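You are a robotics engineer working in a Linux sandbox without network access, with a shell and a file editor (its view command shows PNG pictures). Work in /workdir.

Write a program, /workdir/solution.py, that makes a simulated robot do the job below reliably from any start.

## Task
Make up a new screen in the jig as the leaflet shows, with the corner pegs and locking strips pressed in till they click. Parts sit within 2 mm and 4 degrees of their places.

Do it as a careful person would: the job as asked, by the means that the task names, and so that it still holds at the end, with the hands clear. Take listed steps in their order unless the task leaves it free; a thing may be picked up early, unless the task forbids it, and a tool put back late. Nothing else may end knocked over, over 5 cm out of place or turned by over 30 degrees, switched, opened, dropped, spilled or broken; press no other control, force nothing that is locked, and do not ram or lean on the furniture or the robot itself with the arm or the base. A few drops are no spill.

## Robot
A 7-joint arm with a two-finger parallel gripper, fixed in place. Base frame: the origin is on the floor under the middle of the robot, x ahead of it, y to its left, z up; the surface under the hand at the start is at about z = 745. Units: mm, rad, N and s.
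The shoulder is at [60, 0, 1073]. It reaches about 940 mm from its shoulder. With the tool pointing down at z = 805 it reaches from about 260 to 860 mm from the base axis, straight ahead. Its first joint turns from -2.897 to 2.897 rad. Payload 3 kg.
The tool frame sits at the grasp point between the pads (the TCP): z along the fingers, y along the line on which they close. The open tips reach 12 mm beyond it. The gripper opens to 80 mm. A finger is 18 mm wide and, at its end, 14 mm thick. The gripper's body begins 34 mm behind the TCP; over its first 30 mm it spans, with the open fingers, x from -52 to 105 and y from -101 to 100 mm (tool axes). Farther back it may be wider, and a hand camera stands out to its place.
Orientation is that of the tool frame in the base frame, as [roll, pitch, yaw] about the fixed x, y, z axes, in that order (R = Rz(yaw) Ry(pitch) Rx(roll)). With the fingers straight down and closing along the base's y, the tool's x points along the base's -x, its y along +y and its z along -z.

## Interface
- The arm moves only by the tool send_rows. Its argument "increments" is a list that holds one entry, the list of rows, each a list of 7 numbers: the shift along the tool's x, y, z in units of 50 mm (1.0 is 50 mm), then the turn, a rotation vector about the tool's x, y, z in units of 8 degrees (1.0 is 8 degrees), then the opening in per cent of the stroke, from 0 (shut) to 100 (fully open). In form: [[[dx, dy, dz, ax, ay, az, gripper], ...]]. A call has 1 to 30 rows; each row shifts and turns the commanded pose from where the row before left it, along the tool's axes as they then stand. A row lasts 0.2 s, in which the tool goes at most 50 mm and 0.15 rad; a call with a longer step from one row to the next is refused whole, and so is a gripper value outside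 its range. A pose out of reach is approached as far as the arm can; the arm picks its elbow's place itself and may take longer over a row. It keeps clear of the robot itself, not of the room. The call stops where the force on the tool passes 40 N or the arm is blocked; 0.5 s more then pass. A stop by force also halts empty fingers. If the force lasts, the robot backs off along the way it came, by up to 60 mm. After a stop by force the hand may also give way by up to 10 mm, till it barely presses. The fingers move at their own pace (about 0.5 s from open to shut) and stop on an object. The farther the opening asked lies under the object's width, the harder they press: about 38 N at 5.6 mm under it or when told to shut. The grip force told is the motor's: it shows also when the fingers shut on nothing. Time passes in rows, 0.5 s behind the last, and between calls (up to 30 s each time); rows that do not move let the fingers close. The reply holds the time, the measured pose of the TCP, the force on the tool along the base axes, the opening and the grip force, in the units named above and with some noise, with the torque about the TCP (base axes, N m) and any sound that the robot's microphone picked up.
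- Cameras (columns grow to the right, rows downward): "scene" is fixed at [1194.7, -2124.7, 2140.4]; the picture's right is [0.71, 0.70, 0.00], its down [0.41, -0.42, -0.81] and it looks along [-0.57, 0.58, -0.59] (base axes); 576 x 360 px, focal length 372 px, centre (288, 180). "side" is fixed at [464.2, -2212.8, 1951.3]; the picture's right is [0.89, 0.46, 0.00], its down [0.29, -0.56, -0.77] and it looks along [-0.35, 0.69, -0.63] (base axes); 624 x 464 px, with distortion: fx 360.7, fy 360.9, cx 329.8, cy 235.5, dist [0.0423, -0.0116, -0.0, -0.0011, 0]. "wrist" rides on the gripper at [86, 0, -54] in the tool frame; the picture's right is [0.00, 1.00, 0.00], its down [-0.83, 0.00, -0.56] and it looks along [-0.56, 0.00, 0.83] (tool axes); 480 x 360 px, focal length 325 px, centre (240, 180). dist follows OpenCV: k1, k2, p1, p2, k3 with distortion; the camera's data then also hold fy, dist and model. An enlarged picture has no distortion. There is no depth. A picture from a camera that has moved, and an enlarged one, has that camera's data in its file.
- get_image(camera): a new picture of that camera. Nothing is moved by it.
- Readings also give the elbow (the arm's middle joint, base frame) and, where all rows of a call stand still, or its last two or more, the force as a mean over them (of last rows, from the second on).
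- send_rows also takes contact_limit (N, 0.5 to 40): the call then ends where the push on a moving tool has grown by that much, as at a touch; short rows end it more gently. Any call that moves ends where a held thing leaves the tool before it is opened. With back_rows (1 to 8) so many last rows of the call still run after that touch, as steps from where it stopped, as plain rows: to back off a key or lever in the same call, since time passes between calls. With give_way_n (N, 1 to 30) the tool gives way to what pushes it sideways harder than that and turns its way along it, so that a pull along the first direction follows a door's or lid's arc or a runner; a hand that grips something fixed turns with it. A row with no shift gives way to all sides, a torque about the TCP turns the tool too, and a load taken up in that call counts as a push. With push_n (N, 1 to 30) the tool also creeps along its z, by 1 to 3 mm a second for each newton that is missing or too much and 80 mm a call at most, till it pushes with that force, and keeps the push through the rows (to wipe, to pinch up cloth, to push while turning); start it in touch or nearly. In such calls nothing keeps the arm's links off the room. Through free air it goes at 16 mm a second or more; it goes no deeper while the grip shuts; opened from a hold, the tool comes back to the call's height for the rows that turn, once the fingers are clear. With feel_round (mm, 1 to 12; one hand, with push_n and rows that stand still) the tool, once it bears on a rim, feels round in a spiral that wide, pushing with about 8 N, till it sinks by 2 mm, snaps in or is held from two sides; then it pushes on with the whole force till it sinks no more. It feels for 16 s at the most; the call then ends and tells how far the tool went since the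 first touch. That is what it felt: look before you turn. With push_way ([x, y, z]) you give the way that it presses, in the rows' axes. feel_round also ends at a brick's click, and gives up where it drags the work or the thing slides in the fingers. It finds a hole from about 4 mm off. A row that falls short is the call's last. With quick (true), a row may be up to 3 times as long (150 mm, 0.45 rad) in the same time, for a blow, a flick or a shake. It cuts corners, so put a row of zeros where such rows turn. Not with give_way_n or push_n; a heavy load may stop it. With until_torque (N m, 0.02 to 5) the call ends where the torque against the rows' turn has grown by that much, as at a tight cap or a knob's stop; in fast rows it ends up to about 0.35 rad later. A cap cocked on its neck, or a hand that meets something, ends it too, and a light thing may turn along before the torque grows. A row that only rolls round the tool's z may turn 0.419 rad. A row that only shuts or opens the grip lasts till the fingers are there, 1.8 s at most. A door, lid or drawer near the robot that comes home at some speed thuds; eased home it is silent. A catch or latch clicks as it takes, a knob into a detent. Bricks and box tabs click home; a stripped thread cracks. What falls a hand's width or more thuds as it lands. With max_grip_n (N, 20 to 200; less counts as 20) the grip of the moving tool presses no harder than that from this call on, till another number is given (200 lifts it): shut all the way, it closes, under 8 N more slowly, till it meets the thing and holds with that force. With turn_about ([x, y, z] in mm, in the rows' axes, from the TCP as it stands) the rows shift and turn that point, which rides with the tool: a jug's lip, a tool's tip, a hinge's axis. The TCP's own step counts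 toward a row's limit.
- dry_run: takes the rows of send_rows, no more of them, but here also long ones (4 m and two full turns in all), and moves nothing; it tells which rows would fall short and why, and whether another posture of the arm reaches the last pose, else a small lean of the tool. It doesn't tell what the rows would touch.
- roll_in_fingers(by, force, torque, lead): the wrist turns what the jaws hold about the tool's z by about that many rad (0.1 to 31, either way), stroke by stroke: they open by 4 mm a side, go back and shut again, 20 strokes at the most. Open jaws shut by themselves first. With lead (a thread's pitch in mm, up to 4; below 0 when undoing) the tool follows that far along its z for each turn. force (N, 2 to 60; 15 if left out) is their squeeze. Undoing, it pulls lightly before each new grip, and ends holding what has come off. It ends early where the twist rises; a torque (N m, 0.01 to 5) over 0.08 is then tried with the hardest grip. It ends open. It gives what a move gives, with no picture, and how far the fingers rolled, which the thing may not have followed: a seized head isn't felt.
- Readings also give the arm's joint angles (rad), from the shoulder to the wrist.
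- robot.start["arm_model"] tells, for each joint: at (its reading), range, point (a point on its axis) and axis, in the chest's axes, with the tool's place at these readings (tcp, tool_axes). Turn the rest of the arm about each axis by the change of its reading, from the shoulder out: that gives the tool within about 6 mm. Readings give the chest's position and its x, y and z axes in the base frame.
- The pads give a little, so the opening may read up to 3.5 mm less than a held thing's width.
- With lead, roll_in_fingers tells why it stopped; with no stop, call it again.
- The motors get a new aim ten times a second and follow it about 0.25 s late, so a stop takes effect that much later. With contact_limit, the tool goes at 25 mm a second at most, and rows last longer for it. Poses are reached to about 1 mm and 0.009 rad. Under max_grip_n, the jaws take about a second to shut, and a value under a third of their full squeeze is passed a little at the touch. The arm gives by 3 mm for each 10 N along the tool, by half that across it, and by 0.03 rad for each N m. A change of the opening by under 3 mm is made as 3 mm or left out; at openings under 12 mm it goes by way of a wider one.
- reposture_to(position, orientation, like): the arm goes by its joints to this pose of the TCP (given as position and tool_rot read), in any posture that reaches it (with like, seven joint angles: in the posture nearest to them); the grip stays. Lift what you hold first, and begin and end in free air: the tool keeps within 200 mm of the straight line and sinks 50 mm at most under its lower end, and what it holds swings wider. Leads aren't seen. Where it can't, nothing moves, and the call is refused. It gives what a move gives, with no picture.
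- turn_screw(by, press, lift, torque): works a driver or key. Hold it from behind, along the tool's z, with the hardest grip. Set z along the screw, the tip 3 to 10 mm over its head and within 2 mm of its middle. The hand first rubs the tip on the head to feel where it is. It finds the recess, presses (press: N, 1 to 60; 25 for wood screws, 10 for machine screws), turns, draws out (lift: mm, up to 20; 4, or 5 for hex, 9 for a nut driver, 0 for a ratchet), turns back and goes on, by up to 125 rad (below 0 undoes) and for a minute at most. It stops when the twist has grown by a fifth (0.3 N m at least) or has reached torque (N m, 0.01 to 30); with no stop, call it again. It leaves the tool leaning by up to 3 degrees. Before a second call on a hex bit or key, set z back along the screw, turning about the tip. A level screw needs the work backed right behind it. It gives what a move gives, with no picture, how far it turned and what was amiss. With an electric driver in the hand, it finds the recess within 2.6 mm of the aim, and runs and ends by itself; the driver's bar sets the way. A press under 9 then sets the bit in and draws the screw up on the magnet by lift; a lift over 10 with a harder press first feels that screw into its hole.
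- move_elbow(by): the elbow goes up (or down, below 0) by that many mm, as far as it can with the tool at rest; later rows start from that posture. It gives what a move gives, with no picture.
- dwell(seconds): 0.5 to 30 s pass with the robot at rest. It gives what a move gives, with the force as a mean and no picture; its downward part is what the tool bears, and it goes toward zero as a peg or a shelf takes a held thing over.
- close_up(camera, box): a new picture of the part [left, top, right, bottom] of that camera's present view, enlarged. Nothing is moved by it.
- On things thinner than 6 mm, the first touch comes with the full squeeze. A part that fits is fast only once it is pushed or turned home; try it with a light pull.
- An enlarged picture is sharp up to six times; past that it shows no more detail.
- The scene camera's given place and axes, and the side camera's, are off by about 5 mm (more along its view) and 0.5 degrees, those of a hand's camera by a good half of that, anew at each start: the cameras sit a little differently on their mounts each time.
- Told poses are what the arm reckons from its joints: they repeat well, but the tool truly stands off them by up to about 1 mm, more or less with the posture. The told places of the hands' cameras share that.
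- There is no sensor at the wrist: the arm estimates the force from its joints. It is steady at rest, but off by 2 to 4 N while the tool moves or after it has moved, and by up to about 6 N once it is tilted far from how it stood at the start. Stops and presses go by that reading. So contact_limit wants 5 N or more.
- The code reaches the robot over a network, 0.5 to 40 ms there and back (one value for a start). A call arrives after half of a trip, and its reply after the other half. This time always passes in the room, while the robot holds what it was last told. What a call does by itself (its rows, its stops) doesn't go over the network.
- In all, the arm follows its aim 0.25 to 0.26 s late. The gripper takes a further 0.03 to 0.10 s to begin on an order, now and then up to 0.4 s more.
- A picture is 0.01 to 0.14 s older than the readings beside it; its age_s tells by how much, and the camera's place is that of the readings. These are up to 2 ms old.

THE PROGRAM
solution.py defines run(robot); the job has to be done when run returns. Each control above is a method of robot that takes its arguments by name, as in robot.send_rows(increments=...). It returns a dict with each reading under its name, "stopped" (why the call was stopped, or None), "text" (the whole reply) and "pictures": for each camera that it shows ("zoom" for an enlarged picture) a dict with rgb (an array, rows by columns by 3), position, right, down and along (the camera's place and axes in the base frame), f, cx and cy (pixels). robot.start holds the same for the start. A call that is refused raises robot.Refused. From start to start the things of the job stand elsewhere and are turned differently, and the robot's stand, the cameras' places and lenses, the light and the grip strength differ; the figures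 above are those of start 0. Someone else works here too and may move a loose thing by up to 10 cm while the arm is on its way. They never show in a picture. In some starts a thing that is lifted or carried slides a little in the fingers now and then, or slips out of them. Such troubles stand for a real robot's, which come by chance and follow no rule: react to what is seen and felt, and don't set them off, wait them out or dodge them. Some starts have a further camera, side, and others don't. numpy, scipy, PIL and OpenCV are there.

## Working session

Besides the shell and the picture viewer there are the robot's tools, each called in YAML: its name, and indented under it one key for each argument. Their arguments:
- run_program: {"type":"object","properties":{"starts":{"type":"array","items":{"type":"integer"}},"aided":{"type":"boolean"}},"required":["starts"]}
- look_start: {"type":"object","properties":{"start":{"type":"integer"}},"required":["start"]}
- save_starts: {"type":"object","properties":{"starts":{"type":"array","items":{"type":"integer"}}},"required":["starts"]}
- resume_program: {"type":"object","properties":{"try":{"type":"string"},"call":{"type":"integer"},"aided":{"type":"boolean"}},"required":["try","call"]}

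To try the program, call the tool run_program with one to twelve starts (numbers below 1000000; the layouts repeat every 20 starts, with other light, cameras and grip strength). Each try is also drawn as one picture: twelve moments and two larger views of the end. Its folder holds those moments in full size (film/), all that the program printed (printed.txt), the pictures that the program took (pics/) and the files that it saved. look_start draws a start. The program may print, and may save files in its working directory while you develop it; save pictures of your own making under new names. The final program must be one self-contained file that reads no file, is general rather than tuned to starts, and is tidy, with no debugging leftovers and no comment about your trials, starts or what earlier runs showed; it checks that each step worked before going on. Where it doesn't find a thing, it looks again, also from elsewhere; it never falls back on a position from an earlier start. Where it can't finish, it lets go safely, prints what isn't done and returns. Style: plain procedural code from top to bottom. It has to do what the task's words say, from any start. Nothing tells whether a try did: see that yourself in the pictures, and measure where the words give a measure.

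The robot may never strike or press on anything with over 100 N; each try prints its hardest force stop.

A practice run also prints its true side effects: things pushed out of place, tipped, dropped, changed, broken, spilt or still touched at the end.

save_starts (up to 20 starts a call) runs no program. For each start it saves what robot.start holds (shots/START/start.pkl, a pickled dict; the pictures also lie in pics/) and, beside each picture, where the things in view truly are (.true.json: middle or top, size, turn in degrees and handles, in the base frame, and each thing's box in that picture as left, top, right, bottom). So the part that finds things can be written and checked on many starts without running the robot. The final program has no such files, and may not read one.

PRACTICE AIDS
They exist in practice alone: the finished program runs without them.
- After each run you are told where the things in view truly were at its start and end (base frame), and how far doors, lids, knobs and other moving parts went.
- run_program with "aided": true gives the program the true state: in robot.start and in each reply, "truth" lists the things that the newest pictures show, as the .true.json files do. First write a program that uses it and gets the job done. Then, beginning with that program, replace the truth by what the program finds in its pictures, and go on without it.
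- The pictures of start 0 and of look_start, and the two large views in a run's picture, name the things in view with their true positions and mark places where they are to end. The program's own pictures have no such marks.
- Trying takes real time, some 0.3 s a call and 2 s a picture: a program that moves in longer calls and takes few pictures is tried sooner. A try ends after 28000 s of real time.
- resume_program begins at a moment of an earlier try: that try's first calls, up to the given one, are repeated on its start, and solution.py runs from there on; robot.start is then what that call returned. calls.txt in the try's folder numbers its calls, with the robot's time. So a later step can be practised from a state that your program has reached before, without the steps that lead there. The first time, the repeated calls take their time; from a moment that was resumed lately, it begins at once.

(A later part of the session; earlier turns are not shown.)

```bash
cd /workdir; cat src/a_geometry.py src/b_arm.py
```

```text
"""Make up a new screen in the jig: long rails, short rails, corner pegs, mesh panel, strips.

Poses are 4 x 4 matrices in mm, in the jig's frame: the origin is on the job board under the
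middle of the jig, x runs along the jig, y away from the robot and z up.
"""
import pickle, time  #D
import cv2
import numpy as np
from numpy.linalg import inv, norm
from scipy.spatial.transform import Rotation

STATE = {}
SIDES = (-1, 1)


class Trouble(Exception):
    """A step did not work."""


def note(*a):  #D
    np.set_printoptions(suppress=True, precision=2, linewidth=250)  #D
    STATE.setdefault('log', []).append(f"[{STATE.get('calls', 0)} {STATE.get('reading', {}).get('clock', 0):.0f}] " + ' '.join(f'{x:.2f}' if isinstance(x, float) else str(x) for x in a))  #D
def six(m):  #D
    return np.r_[m[:3, 3], np.degrees(rotvec(m))].round(2)  #D
# ---------------------------------------------------------------- poses and shapes

def shift(x=0.0, y=0.0, z=0.0):
    pose = np.eye(4)
    pose[:3, 3] = x, y, z
    return pose


def turn(x=0.0, y=0.0, z=0.0):
    """The turn given by a rotation vector in degrees."""
    pose = np.eye(4)
    pose[:3, :3] = cv2.Rodrigues(np.radians([float(x), y, z]))[0]
    return pose


def nudge(six):
    return shift(*six[:3]) @ turn(*six[3:6])


def pose_of(position, axes):
    pose = shift(*position)
    pose[:3, :3] = Rotation.from_matrix(np.transpose(axes)).as_matrix()
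    return pose


def rotvec(pose):
    return Rotation.from_matrix(pose[..., :3, :3]).as_rotvec()


def apply(pose, points):
    return points @ pose[:3, :3].T + pose[:3, 3]


def moved(poses, by):
    poses = poses.copy()
    poses[..., :3, 3] += by
    return poses


def unit(vectors):
    return vectors / (norm(vectors, axis=-1, keepdims=True) + 1e-9)


def box(x0, x1, y0, y1, z0, z1):
    return np.sort([[x0, y0, z0], [x1, y1, z1]], axis=0).astype(float)


def line(a, b, step=3.0):
    """Points along an edge, each with the edge's direction."""
    a, b = np.array(a, float), np.array(b, float)
    count = int(np.clip(norm(b - a) / step, 1, 30))
    along = (np.arange(count)[:, None] + 1) / (count + 1)
    return np.hstack([a + along * (b - a), np.tile(unit(b - a), (count, 1))])


def polygon(corners, step=3.0):
    return np.vstack([line(a, b, step) for a, b in zip(corners, np.roll(corners, -1, axis=0))])


def rectangle(x0, x1, y0, y1, z):
    return polygon([(x0, y0, z), (x1, y0, z), (x1, y1, z), (x0, y1, z)])


def circle(x, y, z, radius, count=20):
    angle = np.arange(count) * 2 * np.pi / count
    c, s = np.cos(angle), np.sin(angle)
    return np.stack([x + radius * c, y + radius * s, z + 0 * c, -s, c, 0 * c], axis=1)


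def prism(profile, y0, y1):
    """The edges of a profile in x and z that is drawn out along y."""
    return np.vstack([polygon([(x, y, z) for x, z in profile]) for y in (y0, y1)]
                     + [line((x, y0, z), (x, y1, z)) for x, z in profile])


def mirrored(profile):
    return profile + [(-x, z) for x, z in profile[::-1]]


# ---------------------------------------------------------------- the kit

PLATE_TOP, TABLE_TOP, TABLE_EDGE = 8.0, -9.0, -230.0
BENCH_Z = 745.0
HOVER, APPROACH = 45.0, 85.0
PEG_DROP = 10.0
HOLDER_HOLES = [(x, -166) for x in (-75, -25, 25, 75)]
RACK_SLOTS = [(370.5, y) for y in range(-132, 119, 50)]
MESH_RIM = mirrored([(112.3, -85.5), (112.3, -60), (125.5, -60),
                     (125.5, 60), (112.3, 60), (112.3, 85.5)])
CORNERS = [(s, t) for s in SIDES for t in SIDES]

HOMES = {
    'long rail': [shift(0, 88 * s, 19) for s in (1, -1)],
    'short rail': [shift(128 * s, 0, 19) @ turn(z=90) for s in SIDES],
    'peg': [shift(128 * s, 88 * t, 36) for s, t in CORNERS],
    'mesh panel': [shift(z=31)],
    'strip': [shift(62 * s, 88.7 * t, 36.5) for s, t in CORNERS]
    + [shift(128.7 * s, 0, 36.5) @ turn(z=90) for s in SIDES],
}

SOLIDS = {
    'long rail': [box(-140, 140, -12, 12, -11, 0), box(-115.6, 115.6, -12, 12, -11, 11)],
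    'short rail': [box(-100, 100, -12, 12, 0, 11), box(-75.5, 75.5, -12, 12, -11, 11)],
    'mesh panel': [box(-125.5, 125.5, -60, 60, -7.7, 0), box(-112.3, 112.3, -85.5, 85.5, -7.7, 0)]
    + [box(-12, 12, 71 * s, 75 * s, 0, 20.3) for s in SIDES],
    'strip': [box(-44, 44, -7, 7, -5.5, 5.5), box(-44, 44, -2.2, 2.2, -13, -5)],
    'peg': [box(-7.5, 7.5, -7.5, 7.5, -6, 6), box(-3.7, 3.7, -3.7, 3.7, -25, -5)],
    'jig': [box(-152, 152, -112, 112, -5, PLATE_TOP), box(-95, 95, -182, -150, -5, 22)]
    + [box(152 * s, 100.5 * s, 112 * t, 101 * t, 0, 15) for s, t in CORNERS]
    + [box(152 * s, 141 * s, 112 * t, 75 * t, 0, 15) for s, t in CORNERS]
    + [box(91 * s, 109 * s, 67 * t, 75 * t, 0, 14.5) for s, t in CORNERS],
    'bench': [box(-600, 600, TABLE_EDGE, 500, -60, TABLE_TOP), box(-470, 470, -207, 363, -30, 0),
              box(340.5, 400.5, -152, 138, -5, 10)],
    'leaflet': [box(-212, 212, 0, 330, -120, 4)],
}
SOLIDS = {kind: np.array(boxes) for kind, boxes in SOLIDS.items()}
FIXTURES = [dict(kind='jig', pose=np.eye(4)), dict(kind='bench', pose=np.eye(4)),
            dict(kind='leaflet', pose=shift(0, 165, 0) @ turn(x=54))]

EDGES = {
    'long rail': [prism(mirrored([(140, -11), (140, 0), (115.6, 0), (115.6, 11)]), -12, 12)]
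    + [rectangle(16.4 * s, 107.7 * s, -4.3, 4.3, 11) for s in SIDES]
    + [circle(128 * s, 0, 0, 4.4) for s in SIDES],
    'short rail': [prism(mirrored([(75.5, -11), (75.5, 0), (100, 0), (100, 11)]), -12, 12),
                   rectangle(-45.5, 45.5, -4.3, 4.3, 11)]
    + [circle(88 * s, 0, 11, 4.4) for s in SIDES],
    'mesh panel': [polygon([(x, y, 0) for x, y in MESH_RIM]),
                   rectangle(-105.6, 105.6, -65.6, 65.6, 0)]
    + [prism(mirrored([(12, 0), (12, 20.3)]), 71 * s, 75 * s) for s in SIDES],
    'jig': [line((-95, 112 * s, 7.7), (95, 112 * s, 7.7)) for s in SIDES]
    + [line((152 * s, -72, 7.7), (152 * s, 72, 7.7)) for s in SIDES]
    + [line((a * s, b * t, 14.5), (c * s, d * t, 14.5)) for s, t in CORNERS for a, b, c, d in
       [(100.5, 111, 100.5, 101), (100.5, 101, 141, 101), (141, 101, 141, 75), (141, 75, 151, 75)]]
    + [rectangle(91 * s, 109 * s, 67 * t, 75 * t, 14.2) for s, t in CORNERS]
    + [rectangle(-95, 95, -182, -150, 22)] + [circle(x, y, 22, 4.6) for x, y in HOLDER_HOLES],
}
EDGES = {kind: np.vstack(edges) for kind, edges in EDGES.items()}

# Pegs and strips are measured by their outlines: each is two convex bodies, and stands out
# from its background in a mix of red, green and blue.
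BODIES = {
    'peg': [np.vstack([circle(0, 0, z, radius, 36)[:, :3] for z, radius in rings]) for rings in
            ([(5.8, 6.6), (4.6, 7.8), (-5.8, 7.8)], [(-5.8, 3.8), (-22.3, 3.8), (-24.8, 2.25)])],
    'strip': [np.array([(x * s, y * t, z) for x, y, z in corners for s, t in CORNERS]) for corners in
              ([(42.8, 6, 5.5), (42.8, 7, 4.5), (43.8, 6, 4.5), (43.8, 6, -4.3), (42.8, 7, -4.3),
                (43, 6.2, -5.1)], [(43.9, 1.9, -4), (43.9, 1.9, -10.9), (43.9, 0.3, -13)])],
}
TINTS = {'peg': (0.6, 0.6, 0.6), 'strip': (0.7, 0, -0.7)}


# ---------------------------------------------------------------- the arm's reach and clearance

HAND = np.array([box(-27, 27, -101, 101, -100, -34), box(-52, -27, -26, 26, -82, -42),
                 box(74, 110, -24, 24, -80, -44), box(27, 80, -15, 15, -100, -60),
                 box(-45, 45, -100, 45, -165, -100)])
FOREARM = np.array([box(-55, 55, -55, 130, -265, 52)])
WRIST = np.array([box(-48, 132, -56, 56, -82, 51)])


def fingers(opening):
    """The fingers as boxes in the tool's frame."""
    return np.array([box(-half, half, s * opening / 2, s * (opening / 2 + thick), z0, z1)
                     for half, thick, z0, z1 in [(9.3, 14, -9, 12), (11, 20, -20, -9),
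                                                 (11, 27, -36, -20)] for s in SIDES])


def load_arm(start):
    model = start['arm_model']
    chest = pose_of(start['chest position'], start['chest axes'])
    STATE['arm'] = dict(axis=unit(np.array(model['axis'])) @ chest[:3, :3].T,
                        point=apply(chest, np.array(model['point'])), at=np.array(model['at']),
                        tool=chest @ pose_of(model['tcp'], model['tool_axes']),
                        low=np.array(model['range'])[:, 0], high=np.array(model['range'])[:, 1])


def forward(joints):
    """For rows of joint angles: the tool's poses, the joints' axes and points on these."""
    arm, count = STATE['arm'], len(joints)
    pose = np.tile(inv(STATE['jig']), (count, 1, 1))
    axes, points = np.zeros((2, count, 7, 3))
    for j, (axis, point) in enumerate(zip(arm['axis'], arm['point'])):
        axes[:, j] = pose[:, :3, :3] @ axis
        points[:, j] = pose[:, :3] @ np.append(point, 1)
        twist = np.zeros((4, 4))
        twist[:3, :3] = np.cross(np.eye(3), axis)
        twist[:3, 3] = -twist[:3, :3] @ point
        angle = (joints[:, j] - arm['at'][j])[:, None, None]
        pose = pose @ (np.eye(4) + np.sin(angle) * twist + (1 - np.cos(angle)) * (twist @ twist))
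    return pose @ arm['tool'], axes, points


def inverse(goals, joints=None):
    """Joint angles for tool poses (near to `joints`, if given), and whether they reach them."""
    arm = STATE['arm']
    low, high = arm['low'] + 0.08, arm['high'] - 0.08
    middle, free_steps = (low[6] + high[6]) / 2, 0
    if joints is None:
        wrist = apply(STATE['jig'], goals[:, :3, 3] - 200 * goals[:, :3, 2]) - arm['point'][0]
        joints, free_steps = np.tile([0, 0.4, 0, 1.9, 0, 0.9, middle], (len(goals), 1)), 18
        joints[:, 0] = np.arctan2(wrist[:, 1], wrist[:, 0])
    joints = np.array(np.broadcast_to(joints, (len(goals), 7)), float)
    for step in range(free_steps + 11):
        poses, axes, points = forward(joints)
        error = np.hstack([(goals[:, :3, 3] - poses[:, :3, 3]) / 300,
                           rotvec(goals[:, :3, :3] @ poses[:, :3, :3].transpose(0, 2, 1))])
        if step == free_steps + 10:
            return joints, norm(error, axis=1) < 0.002
        rates = np.concatenate([np.cross(axes, poses[:, None, :3, 3] - points) / 300, axes], 2)
        pull = np.clip(joints, low + 0.25, high - 0.25) - joints * [1, 1, 1.3, 1, 1.2, 1, 1]
        pull[:, 6] = 0
        pull *= step < free_steps
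        error -= (pull[:, None] @ rates)[:, 0]
        system = rates.transpose(0, 2, 1) @ rates + 1e-3 * np.eye(6)
        change = (rates @ np.linalg.solve(system, error[..., None]))[..., 0] + pull
        joints += change / np.maximum(1, np.abs(change).max(axis=1, keepdims=True) / 0.5)
        if step < free_steps:
            joints[:, 6] = (joints[:, 6] - middle + np.pi) % (2 * np.pi) - np.pi + middle
        limited = 6 if step < free_steps else 7
        joints[:, :limited] = np.clip(joints, low, high)[:, :limited]


def obstacles(*but):
    """The fixtures and the parts, less those named, as middles, axes and half sizes of boxes."""
    things = [t for t in FIXTURES + STATE['things'] if not any(t is other for other in but)]
    return (np.vstack([apply(t['pose'], SOLIDS[t['kind']].mean(axis=1)) for t in things]),
            np.array([t['pose'][:3, :3] for t in things for _ in SOLIDS[t['kind']]]),
            np.vstack([np.diff(SOLIDS[t['kind']], axis=1)[:, 0] / 2 for t in things]))


def clearance(poses, boxes, others, enough=30.0):
    """For each pose, the least gap between boxes that ride with it and the obstacles."""
    middles, axes, halves = others
    gaps = np.full(len(poses), float(enough))
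    for low, high in boxes:
        half = (high - low) / 2
        offset = middles - (poses[:, :3] @ np.append(low + half, 1))[:, None]
        outside = np.abs(np.einsum('nmi,mij->nmj', offset, axes, optimize=True)) - halves
        n, m = np.nonzero(outside.max(axis=2) < norm(half) + enough)
        mine, theirs = poses[n, :3, :3].transpose(0, 2, 1), axes[m].transpose(0, 2, 1)
        crossed = np.cross(mine[:, :, None], theirs[:, None]).reshape(-1, 9, 3)
        normals = np.concatenate([mine, theirs, unit(crossed)], axis=1)
        apart = (np.abs(normals @ offset[n, m, :, None])[..., 0]
                 - np.abs(normals @ poses[n, :3, :3]) @ half
                 - (np.abs(normals @ axes[m]) @ halves[m, :, None])[..., 0])
        apart[norm(normals, axis=2) < 0.9] = -np.inf
        np.minimum.at(gaps, n, apart.max(axis=1))
    return gaps


def arm_clearance(joints, others):
    """The gap between the forearm and wrist and the obstacles, or the robot's own stand."""
    poses, axes, points = forward(joints)
    forearm, wrist = np.tile(np.eye(4), (2, len(joints), 1, 1))
    forearm[:, :3] = np.stack([np.cross(axes[:, 5], axes[:, 4]), axes[:, 5], axes[:, 4],
                               points[:, 5]], axis=2)
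    across = unit(np.cross(poses[:, :3, 2], poses[:, :3, 3] - points[:, 5]))
    wrist[:, :3] = np.stack([np.cross(across, poses[:, :3, 2]), across, poses[:, :3, 2],
                             points[:, 5]], axis=2)
    ends = np.stack([points[:, 5], poses[:, :3, 3]])
    stand = norm((ends - points[:, 0])[..., :2], axis=2).min(axis=0) - 210
    return np.min([clearance(forearm, FOREARM, others), clearance(wrist, WRIST, others), stand], 0)


def strain(joints):
    """How awkward postures are: near to the joints' ends, or with the arm at full stretch."""
    arm = STATE['arm']
    room = np.minimum(joints - arm['low'], arm['high'] - joints)
    room[:, 3] = np.minimum(room[:, 3], (joints[:, 3] - 0.5) / 1.5)
    return (np.clip(1 - room / 0.4, 0, 2) ** 2).sum(axis=1)
```

```bash
cd /workdir; cat src/c_motion.py src/e_plan.py
```

```text
# ---------------------------------------------------------------- moving

def call(control, **arguments):
    reply = getattr(STATE['robot'], control)(**arguments)
    STATE['calls'] = STATE.get('calls', 0) + 1  #D
    if reply.get('stopped') or 'sound' in reply['text'] or 'click' in reply['text']: note(control, 'STOP', reply.get('stopped'), [l for l in reply['text'].splitlines() if l.split(':')[0] not in reply])  #D
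    for t in reply.get('truth') or []: STATE.setdefault('truth', {})[t['name'], tuple(t['centre'])] = t  #D
    STATE['reading'] = {**STATE['reading'], **reply}
    return reply


def told_tool():
    """The tool's pose in the base frame."""
    axes = Rotation.from_euler('xyz', STATE['reading']['tool_rot']).as_matrix().T
    return pose_of(STATE['reading']['position'], axes)


def tool():
    return inv(STATE['jig']) @ told_tool()


def joints_now():
    return np.array(STATE['reading']['joint angles'])


def upward(height):
    return np.array([0, 0, height])


def way_out(poses):
    """The way by which the empty hand comes and goes: between straight up and straight back."""
    return unit(upward(1) - poses[..., :3, 2])


def send(rows, **limits):
    """Sends shifts and turns with the present opening. Returns whether all of them ran."""
    rows = [[*map(float, row), STATE['opening'] / 0.8] for row in rows]
    for k in range(0, len(rows), 30):
        if call('send_rows', increments=[rows[k:k + 30]], **limits)['stopped']:
            STATE['aim'] = tool()
            return False
    return True


def move(*goals, step=15.0, **limits):
    """Moves the tool along straight lines through the goals. Returns whether it got there."""
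    rows = []
    for goal in goals:
        way, spin = (goal - STATE['aim'])[:3, 3], np.degrees(rotvec(inv(STATE['aim']) @ goal))
        count = int(max(norm(way) / step, norm(spin) / 4)) + 1
        for k in range(count):
            axes = (STATE['aim'] @ turn(*spin * k / count))[:3, :3]
            rows.append([*(way @ axes / count / 50), *(spin / count / 8)])
        STATE['aim'] = goal
    return send(rows + [[0] * 6], **limits)


def set_opening(width):
    if width != STATE['opening']:
        STATE['opening'] = float(width)
        send([[0] * 6] * 3)


def path_gap(stations, others):
    """The least gap that the hand, its load and the arm keep between postures."""
    joints = np.vstack([np.linspace(a, b, 3 + int(np.abs(a - b).max() / 0.04))
                        for a, b in zip(stations, stations[1:])])
    poses = forward(joints)[0]
    boxes = np.vstack([HAND, fingers(STATE['reading']['gripper_width'])])
    gaps = np.minimum(clearance(poses, boxes, others), arm_clearance(joints, others))
    if STATE['held']:
        load = poses @ inv(STATE['grasp'])
        gaps = np.minimum(gaps, clearance(load, SOLIDS[STATE['held']['kind']], others))
    return gaps.min() - min(gaps[0] - 4, gaps[-1] - 4, 15)


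def travel(joints):
    """Takes the arm through free air to a posture."""
    others, ends = obstacles(STATE['held']), np.array([joints_now(), joints])
    poses = forward(ends)[0]
    inward = unit((inv(STATE['jig'])[:3, 3] - poses[:, :3, 3]) * [1, 1, 0])
    routes = [list(ends)]
    for rise, back in (30, 0), (60, 0), (40, 60), (100, 60), (170, 100), (260, 140):
        raised = inverse(moved(poses, upward(rise) + back * inward), ends)[0]
        routes += [[ends[0], *stations, ends[1]] for stations in (raised[:1], raised[1:], raised)]
    route = next((r for r in routes if path_gap(r, others) >= 0), None)
    if route is None:
        raise Trouble('there is no free way for the arm')
    for a, b in zip(route, route[1:]):
        for station in np.linspace(a, b, 2 + int(np.abs((b - a) / [1, 1, 1, 1, 2, 2, 3]).max() / 0.7))[1:]:
            STATE['aim'] = forward(station[None])[0][0]
            goal = STATE['jig'] @ STATE['aim']
            angles = Rotation.from_matrix(goal[:3, :3]).as_euler('xyz')
            reply = call('reposture_to', position=goal[:3, 3].tolist(), orientation=angles.tolist(),
                         like=station.tolist())
            if reply['stopped'] or norm((told_tool() - goal)[:3, 3]) > 10:
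                STATE['aim'] = tool()
                raise Trouble('the arm was stopped on its way')
    send([[0] * 6])
    if np.abs(joints_now() - joints).max() > .1: note('posture off', joints, joints_now())  #D


def take_picture():
    picture = picture_from(call('get_image', camera='wrist')['pictures']['wrist'])
    picture['call'] = STATE['calls']; STATE.setdefault('shots', []).append({k: v for k, v in picture.items() if k != 'image'})  #D
    return picture


def look_at(point, distance, dislike):
    """Takes a picture of a point from the handiest viewpoint; `dislike` rates the camera's poses."""
    mount, others = STATE['mount'], obstacles(STATE['held'])
    poses = np.array([turn(z=yaw) @ turn(x=180) @ turn(y=tilt)
                      for yaw in range(0, 360, 15) for tilt in (-20, -10, 0, 10, 20, 30)])
    poses = np.concatenate([moved(poses, point - (poses @ mount @ shift(0, -0.11 * far, far))[:, :3, 3])
                            for far in distance * np.array([1, 1.3])])
    joints, reached = inverse(poses)
    boxes = np.vstack([HAND, fingers(STATE['reading']['gripper_width'])])
    free = np.minimum(clearance(poses, boxes, others), arm_clearance(joints, others)) > 25
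    eyes = poses @ mount
    cost = (dislike(eyes) + 0.3 * strain(joints) + norm(eyes[:, :3, 3] - point, axis=1) / distance
            + 0.15 * np.abs(joints - joints_now()).sum(axis=1))
    cost += 3 * hidden(point + upward(10), eyes[:, :3, 3], obstacles(*STATE['things']))
    if not (reached & free).any():
        raise Trouble('there is no viewpoint')
    travel(joints[np.argmin(np.where(reached & free, cost, np.inf))])
    return take_picture()


# ---------------------------------------------------------------- choosing grasps and stop-overs

def grasps_of(kind):
    """Tool poses in a part's frame, with the part's width between the pads and a cost."""
    grasps = []

    def add(face, floor, width, offsets, tilts, off_cost):
        """Grasps from one face, with the finger tips ending at `floor` along its normal."""
        for tilt in tilts:
            reach = 12 * np.cos(np.radians(tilt)) + 9.3 * np.sin(np.radians(abs(tilt)))
            grasps.extend((face @ shift(offset, 0, floor + reach) @ turn(x=180) @ turn(y=tilt), width,
                           abs(offset) * off_cost + (tilt / 25) ** 2) for offset in offsets)

    if kind == 'mesh panel':
        for side in SIDES:
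            add(shift(y=73 * side), 3, 4, [0], (-20, -10, 0, 10, 20), 0)
    elif kind == 'strip':
        offsets, tilts = (-34, -26, -16, -8, 0, 8, 16, 26, 34), (-20, -10, 0, 10, 20, 30)
        add(np.eye(4), -3.7, 14, offsets, tilts, 0.03)
        add(turn(x=180), -4, 14, offsets, tilts, 0.01)
        for side in SIDES:
            add(shift(z=-3.75) @ turn(x=90 * side), -5.6, 18.5, offsets, tilts, 0.01)
    elif kind == 'peg':
        for face in turn(y=90), turn(y=-90):
            add(face, -6.6, 16, (-6, -3, 0, 3, 6), (-35, -28, -21, -14, -7, 0, 10, 20, 35), 0.15)
            add(face, -4.5, 16, (-3, 0, 3), (-28, -21, -14, -7, 0, 10, 20, 35), 0.15)
            add(shift(z=-9.5) @ face @ turn(z=90), -6.6, 31, (-5, 0, 5), (-15, 0, 15), 0.1)
        add(np.eye(4), -4, 16, [0], (-20, -10, 0, 10, 20), 0)
        add(turn(x=180), -4.5, 16, [0], (-21, -10, 0, 10, 20, 35), 0)
    else:
        end = 105 if kind == 'long rail' else 90
        add(np.eye(4), -7.5, 24, range(-end, end + 1, 15), (-20, -10, 0, 10, 20, 30), 0.03)
    return tuple(np.array(column) for column in zip(*grasps))


def twins(kind, pose):
    """The poses that are the same to a part's shape."""
    if kind != 'peg':
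        return [pose, pose @ turn(z=180)]
    if abs(pose[2, 2]) > 0.9:
        return [pose @ turn(z=angle) for angle in range(0, 360, 15)]
    level = np.degrees(np.arctan2(pose[2, 1], pose[2, 0]))
    return [pose @ turn(z=level + angle) for angle in (0, 180, 12, -12, 168, 192)]


def spread_for(width):
    return max(width + 7, 16)


def ways_to_hold(thing, places, grasps):
    """For each place and grasp: the least cost (inf if there is no way), pose and posture."""
    tools, widths, _ = grasps
    others = obstacles(thing)
    numbered = [(k, twin) for k, place in enumerate(places) for twin in twins(thing['kind'], place)]
    place_of, parts = (np.array(column) for column in zip(*numbered))
    poses = parts[:, None] @ tools
    part, grasp = np.nonzero((poses[..., 2, 2] < 0.03) & (np.abs(poses[..., 2, 1]) < 0.3))
    poses = poses[part, grasp]
    cost = 3 * np.abs(poses[:, 2, 1])

    def hand_gap(poses, lift):
        gaps = clearance(poses, HAND, others, 9) - 3
        for width in np.unique(widths[grasp]):
            k = widths[grasp] == width
            gaps[k] = np.minimum(gaps[k], clearance(moved(poses[k], upward(lift)),
                                                    fingers(spread_for(width)), others, 6))
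        return gaps

    for lift, back in (0, 0), (12, 0), (35, 0), (0, 15), (0, 45), (0, 80):
        gaps = hand_gap(moved(poses, upward(lift) + back * way_out(poses)), 0)
        part, grasp, poses, cost = (a[gaps > 0.7] for a in (part, grasp, poses, cost))
    cost += (6 - hand_gap(poses, 4)) ** 2 / 8
    table = np.full((len(places), len(tools)), np.inf)
    ways = {}
    if len(poses):
        joints, good = inverse(poses)
        gaps = arm_clearance(joints, others)
        for above in moved(poses, upward(HOVER)), moved(poses, APPROACH * way_out(poses)):
            good[good] = inverse(above[good], joints[good])[1] if good.any() else []
        cost += strain(joints) + np.clip(1 - gaps / 25, 0, 1) * 2
        for k in np.nonzero(good & (gaps > 5))[0]:
            key = place_of[part[k]], grasp[k]
            if cost[k] < table[key]:
                table[key], ways[key] = cost[k], (parts[part[k]], joints[k])
    return table, ways


def stop_overs(thing, goal):
    """Free places where a part can be put down to be taken in another way."""
    kind, others = thing['kind'], obstacles(thing)
    rest = {'strip': shift(z=44) @ turn(y=90), 'peg': shift(z=8) @ turn(y=90),
            'mesh panel': shift(z=7.7)}.get(kind, shift(z=11))
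    spots = [(x, y) for x in range(-400, 401, 40) for y in range(-160, 130, 40)]
    spots.sort(key=lambda spot: norm(spot - goal[:2, 3]) + norm(spot - thing['pose'][:2, 3]) / 2)
    roomy = SOLIDS[kind] + np.outer(SIDES, 14 * (1 - np.abs(rest[2, :3])))
    places, taken = [], []
    for x, y in spots:
        floor = PLATE_TOP if abs(x) < 152 and abs(y) < 112 else 0
        poses = np.array([shift(x, y, floor) @ turn(z=yaw) @ rest for yaw in range(0, 360, 30)])
        free = clearance(moved(poses, upward(3)), roomy, others) > 2
        if free.any() and len(taken) < 14 and all(norm(np.subtract((x, y), t)) > 70 for t in taken):
            taken.append((x, y))
            places += list(poses[free])
    if kind == 'peg':
        poses = np.array([shift(x, y, 28 + PEG_DROP) for x, y in HOLDER_HOLES])
        places = list(poses[clearance(poses, SOLIDS[kind][:1], others) > 4]) + places
    return places


def plan(thing, goals, direct):
    """The first move of the best way to a goal, with or without stop-overs; None if there is none."""
    grasps = grasps_of(thing['kind'])
    places = [thing['pose'], *goals] + ([] if direct else stop_overs(thing, goals[0]))
    table, ways = ways_to_hold(thing, places, grasps)
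    table += grasps[2] / 2 + 2
    to_go = np.full(len(places), np.inf)
    to_go[1:1 + len(goals)] = 0
    for _ in range(3):
        onward = (table[1:] + to_go[1:, None]).min(axis=0)
        to_go = np.minimum(to_go, (table + onward).min(axis=1))
    total = table[0] + table[1:] + to_go[1:, None]
    place, grasp = np.unravel_index(np.argmin(total), total.shape)
    if np.isinf(total.min()):
        return None
    start, pick_joints = ways[0, grasp]
    goal, place_joints = ways[place + 1, grasp]
    return dict(cost=total.min(), grasp=grasps[0][grasp], width=grasps[1][grasp], start=start,
                goal=goal, pick_joints=pick_joints, place_joints=place_joints,
                final=place < len(goals))
```

```bash
cd /workdir; cat src/d_vision.py
```

```text
# ---------------------------------------------------------------- fitting shapes to pictures

NOTHING = np.zeros((0, 3)), np.zeros((0, 3, 3)), np.zeros((0, 3))


def picture_from(camera):
    rgb = camera['rgb'].astype(np.float32)
    return dict(image=cv2.GaussianBlur(rgb, (0, 0), 0.7), f=camera['f'],
                centre=np.array([camera['cx'], camera['cy']]) - 0.5,
                tool=told_tool(), opening=STATE['reading']['gripper_width'])


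def eye_of(picture):
    return inv(STATE['jig']) @ picture['tool'] @ STATE['mount']


def project(picture, points):
    return points[:, :2] / np.maximum(points[:, 2:], 1) * picture['f'] + picture['centre']


def as_obstacles(pose, boxes, grow):
    return (apply(pose, boxes.mean(axis=1)), np.tile(pose[:3, :3], (len(boxes), 1, 1)),
            np.diff(boxes, axis=1)[:, 0] / 2 + grow)


def hidden(eye, points, others):
    """Which of the points the obstacles hide from the eye."""
    found = np.zeros(len(points), bool)
    for middle, axes, half in zip(*others):
        start, way = (eye - middle) @ axes, (points - eye) @ axes + 1e-9
        a, b = (-half - start) / way, (half - start) / way
        near, far = np.minimum(a, b).max(axis=1), np.maximum(a, b).min(axis=1)
        found |= (near < far) & (near < 1) & (far > 0)
    return found


def in_sight(picture, eye, points, others):
    """The pixels of points, and which of them the picture shows."""
    local = apply(inv(eye), points)
    pixels = project(picture, local)
    shown = (local[:, 2] > 20) & (np.abs(pixels - picture['centre']) < picture['centre'] - 4).all(1)
    hand = as_obstacles(inv(STATE['jig']) @ picture['tool'], fingers(picture['opening'] + 4), 2)
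    for boxes in hand, others:
        shown[shown] = ~hidden(eye[:3, 3], points[shown], boxes)
    return pixels, shown


def outline(picture, view, bodies):
    """The edges along which two joined convex bodies stand out in this view."""
    flat = [project(picture, apply(view, body)).astype(np.float32) for body in bodies]
    hulls = [cv2.convexHull(points, returnPoints=False)[:, 0] for points in flat]
    edges = []
    for k in 0, 1:
        rim, other = polygon(bodies[k][hulls[k]], 1.2), flat[1 - k][hulls[1 - k]]
        pixels = project(picture, apply(view, rim[:, :3]))
        edges.append(rim[[cv2.pointPolygonTest(other, tuple(p), True) < -0.3 for p in pixels]])
    return np.vstack(edges)


def match_edges(picture, eye, kind, pose, others, reach):
    """Looks across a part's visible edges, up to `reach` mm, for edges in the picture."""
    view = inv(eye) @ pose
    edges = outline(picture, view, BODIES[kind]) if kind in BODIES else EDGES[kind]
    pixels, shown = in_sight(picture, eye, apply(pose, edges[:, :3]), others)
    if kind in EDGES:
        own = as_obstacles(np.eye(4), SOLIDS[kind], -0.55)
        shown &= ~hidden(inv(view)[:3, 3], edges[:, :3], own)
    edges, pixels = edges[shown], pixels[shown]
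    if not len(edges):
        return edges, pixels, pixels, np.zeros(0), 1.0
    along = unit(project(picture, apply(view, edges[:, :3] + 0.1 * edges[:, 3:])) - pixels)
    across = along[:, ::-1] * [1, -1]
    reach = max(1.5, reach * picture['f'] / np.median(apply(view, edges[:, :3])[:, 2]))
    steps = np.arange(-np.ceil(reach) - 1, np.ceil(reach) + 1.1, 0.5)
    grid = (pixels[:, None, None] + steps[:, None, None] * across[:, None, None]
            + np.arange(-2, 3)[:, None] * along[:, None, None]).astype(np.float32)
    profile = cv2.remap(picture['image'], grid.reshape(len(edges), -1, 2), None, cv2.INTER_CUBIC,
                        borderMode=cv2.BORDER_REPLICATE).reshape(len(edges), -1, 5, 3).mean(axis=2)
    rise = profile[:, 2:] - profile[:, :-2]
    slope = np.maximum(rise @ TINTS[kind], 0) if kind in TINTS else norm(rise, axis=2)
    before, here, after, steps = slope[:, :-2], slope[:, 1:-1], slope[:, 2:], steps[2:-2]
    peaks = (here >= after) & (here > before)
    best = np.arange(len(edges)), np.argmax(peaks * here ** 0.5 * np.exp(-(steps / reach) ** 2), 1)
    a, b, c = before[best], here[best], after[best]
    offset = steps[best[1]] + 0.5 * np.clip(0.5 * (a - c) / (a - 2 * b + c - 1e-9), -1, 1)
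    weight = np.clip(b / 10, 0, 1) ** 2 * peaks[best]
    return edges, pixels + offset[:, None] * across, across, weight, reach


def adjust(pictures, kind, scene, spread, reaches, others):
    """Fits the numbers x in scene(x, picture) -> (eye, part's pose) to the pictures' edges.

    Returns them and the share of the visible edges that the pictures bear out."""
    spread, x = np.array(spread, float), np.zeros(len(spread))
    others = others[0], others[1], others[2] - 1.5

    def misses(x):
        views = [inv(eye) @ pose for eye, pose in (scene(x, p) for p in pictures)]
        return np.concatenate([((project(p, apply(view, m[0][:, :3])) - m[1]) * m[2]).sum(axis=1)
                               for p, view, m in zip(pictures, views, matches)])

    for reach in reaches:
        matches = [match_edges(p, scene(x, p)[0], kind, scene(x, p)[1], others, reach)
                   for p in pictures]
        trust = np.concatenate([m[3] for m in matches])
        scale = np.concatenate([np.full(len(m[3]), m[4] / 4) for m in matches])
        if len(trust) < 15:
            return x, 0.0
        miss = left = misses(x)
        rates = np.stack([(misses(x + d) - miss) / 1e-3 for d in np.eye(len(x)) * 1e-3], axis=1)
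        for _ in range(8):
            weight = trust / (1 + (left / scale) ** 2) * 0.25 / scale
            step = -np.linalg.solve(rates.T @ (rates * weight[:, None]) + np.diag(spread ** -2),
                                    rates.T @ (weight * miss) + x / spread ** 2)
            left = miss + rates @ step
        x = x + step
    borne = np.sqrt(trust) * np.exp(-(left / scale / 2) ** 2)
    lengthwise = np.concatenate([np.abs(m[0][:, 3]) > 0.999 for m in matches]) & (kind != 'peg')
    return x, np.mean([borne[group].mean() for group in (lengthwise, ~lengthwise) if group.any()])


def fit(pictures, kind, pose, spread, reaches, others, axes=np.eye(4)):
    """A part's pose fitted to pictures, with its spread given along and about `axes`."""
    pivot = moved(axes, pose[:3, 3] - axes[:3, 3])
    rest, eyes = inv(pivot) @ pose, {id(p): eye_of(p) for p in pictures}
    x, score = adjust(pictures, kind, lambda x, p: (eyes[id(p)], pivot @ nudge(x) @ rest),
                      spread, reaches, others)
    return pivot @ nudge(x) @ rest, score


def overlay(pictures, items, name, crop=None):  #D
    out = []  #D
    for p in pictures:  #D
        im = cv2.resize(p['image'].clip(0, 255).astype(np.uint8), None, fx=2, fy=2, interpolation=cv2.INTER_CUBIC)  #D
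        for kind, pose in items:  #D
            e, m, a, w, r = match_edges(p, eye_of(p), kind, pose, ([], [], []), 0.6)  #D
            u = project(p, apply(inv(eye_of(p)) @ pose, e[:, :3]))  #D
            for q, b, ww in zip(u, m, w):  #D
                cv2.circle(im, tuple(((q + .5) * 32 - 8).astype(int)), 16, (0, 255, 0) if norm(q - b) < 1 and ww > .1 else (255, 0, 0), -1, cv2.LINE_AA, 4)  #D
        if crop:  #D
            c = project(p, apply(inv(eye_of(p)), items[0][1][None, :3, 3]))[0] * 2  #D
            im = cv2.getRectSubPix(im, (crop, crop), tuple(c))  #D
        out.append(im)  #D
    if name: cv2.imwrite(name, np.hstack(out)[..., ::-1])  #D
    return np.hstack(out)  #D
# ---------------------------------------------------------------- finding things from above

# For each kind: how many there are, the height to look at, and its patch and the patch's
# surroundings in steps of 2 mm.
SEARCH = {'mesh panel': (1, 8, (115, 83), (135, 97)), 'long rail': (2, 20, (137, 11), (147, 19)),
          'short rail': (2, 21, (99, 11), (109, 19)), 'strip': (6, 10, (43, 7), (51, 15)),
          'peg': (4, 5, (11, 5), (21, 15))}
SURE = {'mesh panel': 0.55, 'long rail': 0.6, 'short rail': 0.55, 'strip': 0.5, 'peg': 0.58}


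def colours_on(picture, points, others):
    """The log colours at points, and which of the points the picture shows."""
    pixels, shown = in_sight(picture, eye_of(picture), points, others)
    columns, rows = np.round(pixels * shown[:, None]).astype(int).T
    return np.log(picture['image'][rows, columns].clip(1) + 4), shown


def grid_points(xs, ys, z):
    return np.stack(np.broadcast_arrays(xs, ys[:, None], z), axis=2).reshape(-1, 3).astype(float)


def best_patch(layer, inner, outer, angles):
    """Where a rectangle's mean most exceeds its surroundings': contrast, pixel and angle."""
    height, width = layer.shape
    side, found = int(np.hypot(height, width)), []
    for angle in angles:
        spin = cv2.getRotationMatrix2D((width / 2, height / 2), float(angle), 1)
        spin[:, 2] += (side - width) / 2, (side - height) / 2
        spun = cv2.warpAffine(layer, spin, (side, side))
        within, around = (cv2.boxFilter(spun, -1, size, normalize=False) for size in (inner, outer))
        contrast = within / np.prod(inner) - (around - within) / (np.prod(outer) - np.prod(inner))
        _, top, _, pixel = cv2.minMaxLoc(contrast)
        found.append((top, *(cv2.invertAffineTransform(spin) @ [*pixel, 1]), angle))
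    return max(found)


def jig_in(pictures):
    """The jig's pose in the base frame, from pictures; None if they do not show it."""
    STATE['jig'] = np.eye(4)
    xs = ys = np.arange(-900, 900, 4)
    points = grid_points(xs, ys, BENCH_Z - TABLE_TOP + PLATE_TOP)
    total, count = np.zeros(len(points)), np.zeros(len(points))
    for picture in pictures:
        colours, shown = colours_on(picture, points, NOTHING)
        red, green, blue = (colours - np.median(colours[shown], axis=0)).T
        total += shown * np.clip(blue - red, 0, 0.4) * (green > -1) * (blue - red < 0.7)
        count += shown
    layer = (total / np.maximum(count, 1)).reshape(len(ys), -1).astype(np.float32)
    for _ in range(4):
        _, column, row, angle = best_patch(layer, (75, 55), (87, 67), range(0, 180, 3))
        pose = shift(xs[0] + 4 * column, ys[0] + 4 * row, BENCH_Z - TABLE_TOP) @ turn(z=angle)
        if inv(pose)[1, 3] > 0:
            pose = pose @ turn(z=180)
        pose, score = fit(pictures, 'jig', pose, [8, 8, 4, .1, .1, 3], (12, 9, 6, 4, 3), NOTHING)
        note('jig', six(pose), score)  #D
        if score > 0.45:
            return pose
        cv2.circle(layer, (int(column), int(row)), 20, 0, -1)
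    return None


def calibrate(pictures):
    """Fits the camera's true place on the hand together with the jig's pose."""
    jig, mount = STATE['jig'], STATE['mount']
    x, score = adjust(pictures, 'jig',
                      lambda x, p: (inv(jig) @ p['tool'] @ mount @ nudge(x[:6]), nudge(x[6:])),
                      [4, 4, 6, .5, .5, .5, 6, 6, 6, .03, .03, 1],
                      (14, 10, 7, 5, 3, 2, 1.2, 0.8, 0.6), NOTHING)
    STATE.update(jig=jig @ nudge(x[6:]), mount=mount @ nudge(x[:6]))
    note('calibrated', x, score, six(STATE['jig']))  #D
    return score


def surface_at(x, y):
    """The height of the bench, or of what is fixed on it, at a spot."""
    loose = [t for t in STATE['things'] if not t.get('home')]
    middles, axes, halves = obstacles(FIXTURES[2], *loose)
    extents = (np.abs(axes) @ halves[..., None])[..., 0]
    under = (np.abs(middles[:, :2] - (x, y)) < extents[:, :2]).all(axis=1)
    return max([TABLE_TOP, *(middles + extents)[under, 2]])


def resting_poses(kind, x, y, yaw):
    """The ways in which a part that is seen at a spot may rest there."""
    spot = shift(x, y, max(surface_at(x + 4 * s, y + 4 * t) for s, t in CORNERS)) @ turn(z=yaw)
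    if kind == 'mesh panel':
        return [spot @ shift(z=7.7)]
    if kind == 'strip':
        return ([spot @ shift(z=5.5) @ turn(x=roll) for roll in (0, 180)]
                + [spot @ shift(z=7) @ turn(x=roll) @ shift(z=3.5) for roll in (-90, 90)])
    if kind == 'peg':
        return ([spot @ turn(z=angle) @ shift(z=8) @ turn(y=88) @ shift(z=4)
                 for angle in range(0, 360, 30)] + [spot @ shift(z=6) @ turn(x=180)])
    return [spot @ shift(along, 0, 11) @ turn(x=roll)
            for along in (0, -14, 14) for roll in (0, 90, -90, 180)]


def identify(pictures, kind, guesses, others):
    """The pose of a part that the pictures bear out best, and how well they do."""
    spread = [5, 5, 4] + {'peg': [10, 10, 15], 'strip': [2, 2, 8]}.get(kind, [1, 1, 3])

    def better(poses, reaches):
        return sorted((fit(pictures, kind, pose, spread, reaches, others) for pose in poses),
                      key=lambda found: -found[1])

    rough = better(guesses, (8, 6, 4, 2))
    return better([pose for pose, _ in rough[:3]], (4, 3, 2, 1.2, 0.9))[0]


def likeness(kind, colours):
    """How much log colours, taken against the board's, look like a kind of part: 0 to 1."""
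    red, green, blue = colours.T

    def ramp(value, start, width):
        return np.clip((value - start) / width, 0, 1)

    if kind == 'strip':
        return ramp(blue - red, 0.45, 0.3)
    if kind == 'peg':
        return ramp(-green, 0.4, 0.3) * ramp(blue - red, -0.1, 0.12) * ramp(red - blue, -0.7, 0.2)
    if kind == 'mesh panel':
        return np.maximum(ramp(green, 0.2, 0.1), ramp(2 * green - red - blue, 0.25, 0.2))
    return ramp(red, 0, 0.25) * ramp(red - blue, 0.1, 0.12) * ramp(red - green, 0.06, 0.06)


def layer_of(pictures, kind, xs, ys, z):
    """A map of likeness to a kind of part at one height, mostly from the steepest views."""
    points = grid_points(xs, ys, z)
    board = grid_points(np.arange(-460, 461, 12), np.arange(-200, 260, 12), 1)
    total, count = np.zeros((2, len(points)))
    for picture in pictures:
        sample, seen = colours_on(picture, board, obstacles())
        colours, shown = colours_on(picture, points, obstacles(*FIXTURES[:2], *STATE['things']))
        rays = unit(eye_of(picture)[:3, 3] - points)
        if kind == 'peg':
            shown &= points[:, 1] - rays[:, 1] / rays[:, 2] * (z - TABLE_TOP) > TABLE_EDGE + 2
        weight = shown * rays[:, 2] ** 24
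        total += weight * likeness(kind, colours - np.median(sample[seen], axis=0))
        count += weight
    return (total / (count + 1e-12)).reshape(len(ys), -1).astype(np.float32)


def find_parts(pictures):
    """Adds the parts that the pictures show and that are not yet known."""
    xs, ys = np.arange(-600, 600, 2), np.arange(-246, 380, 2)
    for kind, (number, height, inner, outer) in SEARCH.items():
        missing = number - len(things_of(kind))
        if not missing:
            continue
        layer = layer_of(pictures, kind, xs, ys, height)
        layer = cv2.morphologyEx(layer, cv2.MORPH_CLOSE, np.ones((7, 7) if 'rail' in kind else (3, 3)))

        def rub_out(kind, pose):
            corners = np.array([[x, y, z] for b in SOLIDS[kind] for x in b[:, 0] for y in b[:, 1]
                                for z in b[:, 2]])
            pixels = (apply(pose, corners)[:, :2] - (xs[0], ys[0])) / 2
            hull = cv2.convexHull(pixels.round().astype(np.int32))
            cv2.fillConvexPoly(layer, hull, 0)
            cv2.polylines(layer, [hull], True, 0, 3)

        for thing in STATE['things']:
            if thing['kind'] == kind or not thing.get('home'):
                rub_out(thing['kind'], thing['pose'])
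        if 'layers' in STATE: STATE['layers'].append(layer.copy())  #D
        for _ in range(missing + 5):
            contrast, column, row, yaw = best_patch(layer, inner, outer,
                                                    range(0, 180, 20 if kind == 'peg' else 3))
            if contrast < 0.15 or len(things_of(kind)) == number:
                break
            x, y = xs[0] + 2 * column, ys[0] + 2 * row
            spot = np.array([[x, y, height]])
            near = sorted((p for p in pictures if in_sight(p, eye_of(p), spot, NOTHING)[1][0]),
                          key=lambda p: norm(eye_of(p)[:3, 3] - spot))[:3] or pictures
            pose, score = identify(near, kind, resting_poses(kind, x, y, yaw), obstacles())
            note('candidate', kind, int(x), int(y), yaw, contrast, six(pose), score)  #D
            if score > SURE[kind]:
                STATE['things'].append(dict(kind=kind, pose=pose))
                rub_out(kind, pose)
            cv2.circle(layer, (round(column), round(row)), inner[1], 0, -1)


def things_of(kind):
    return [thing for thing in STATE['things'] if thing['kind'] == kind]
```

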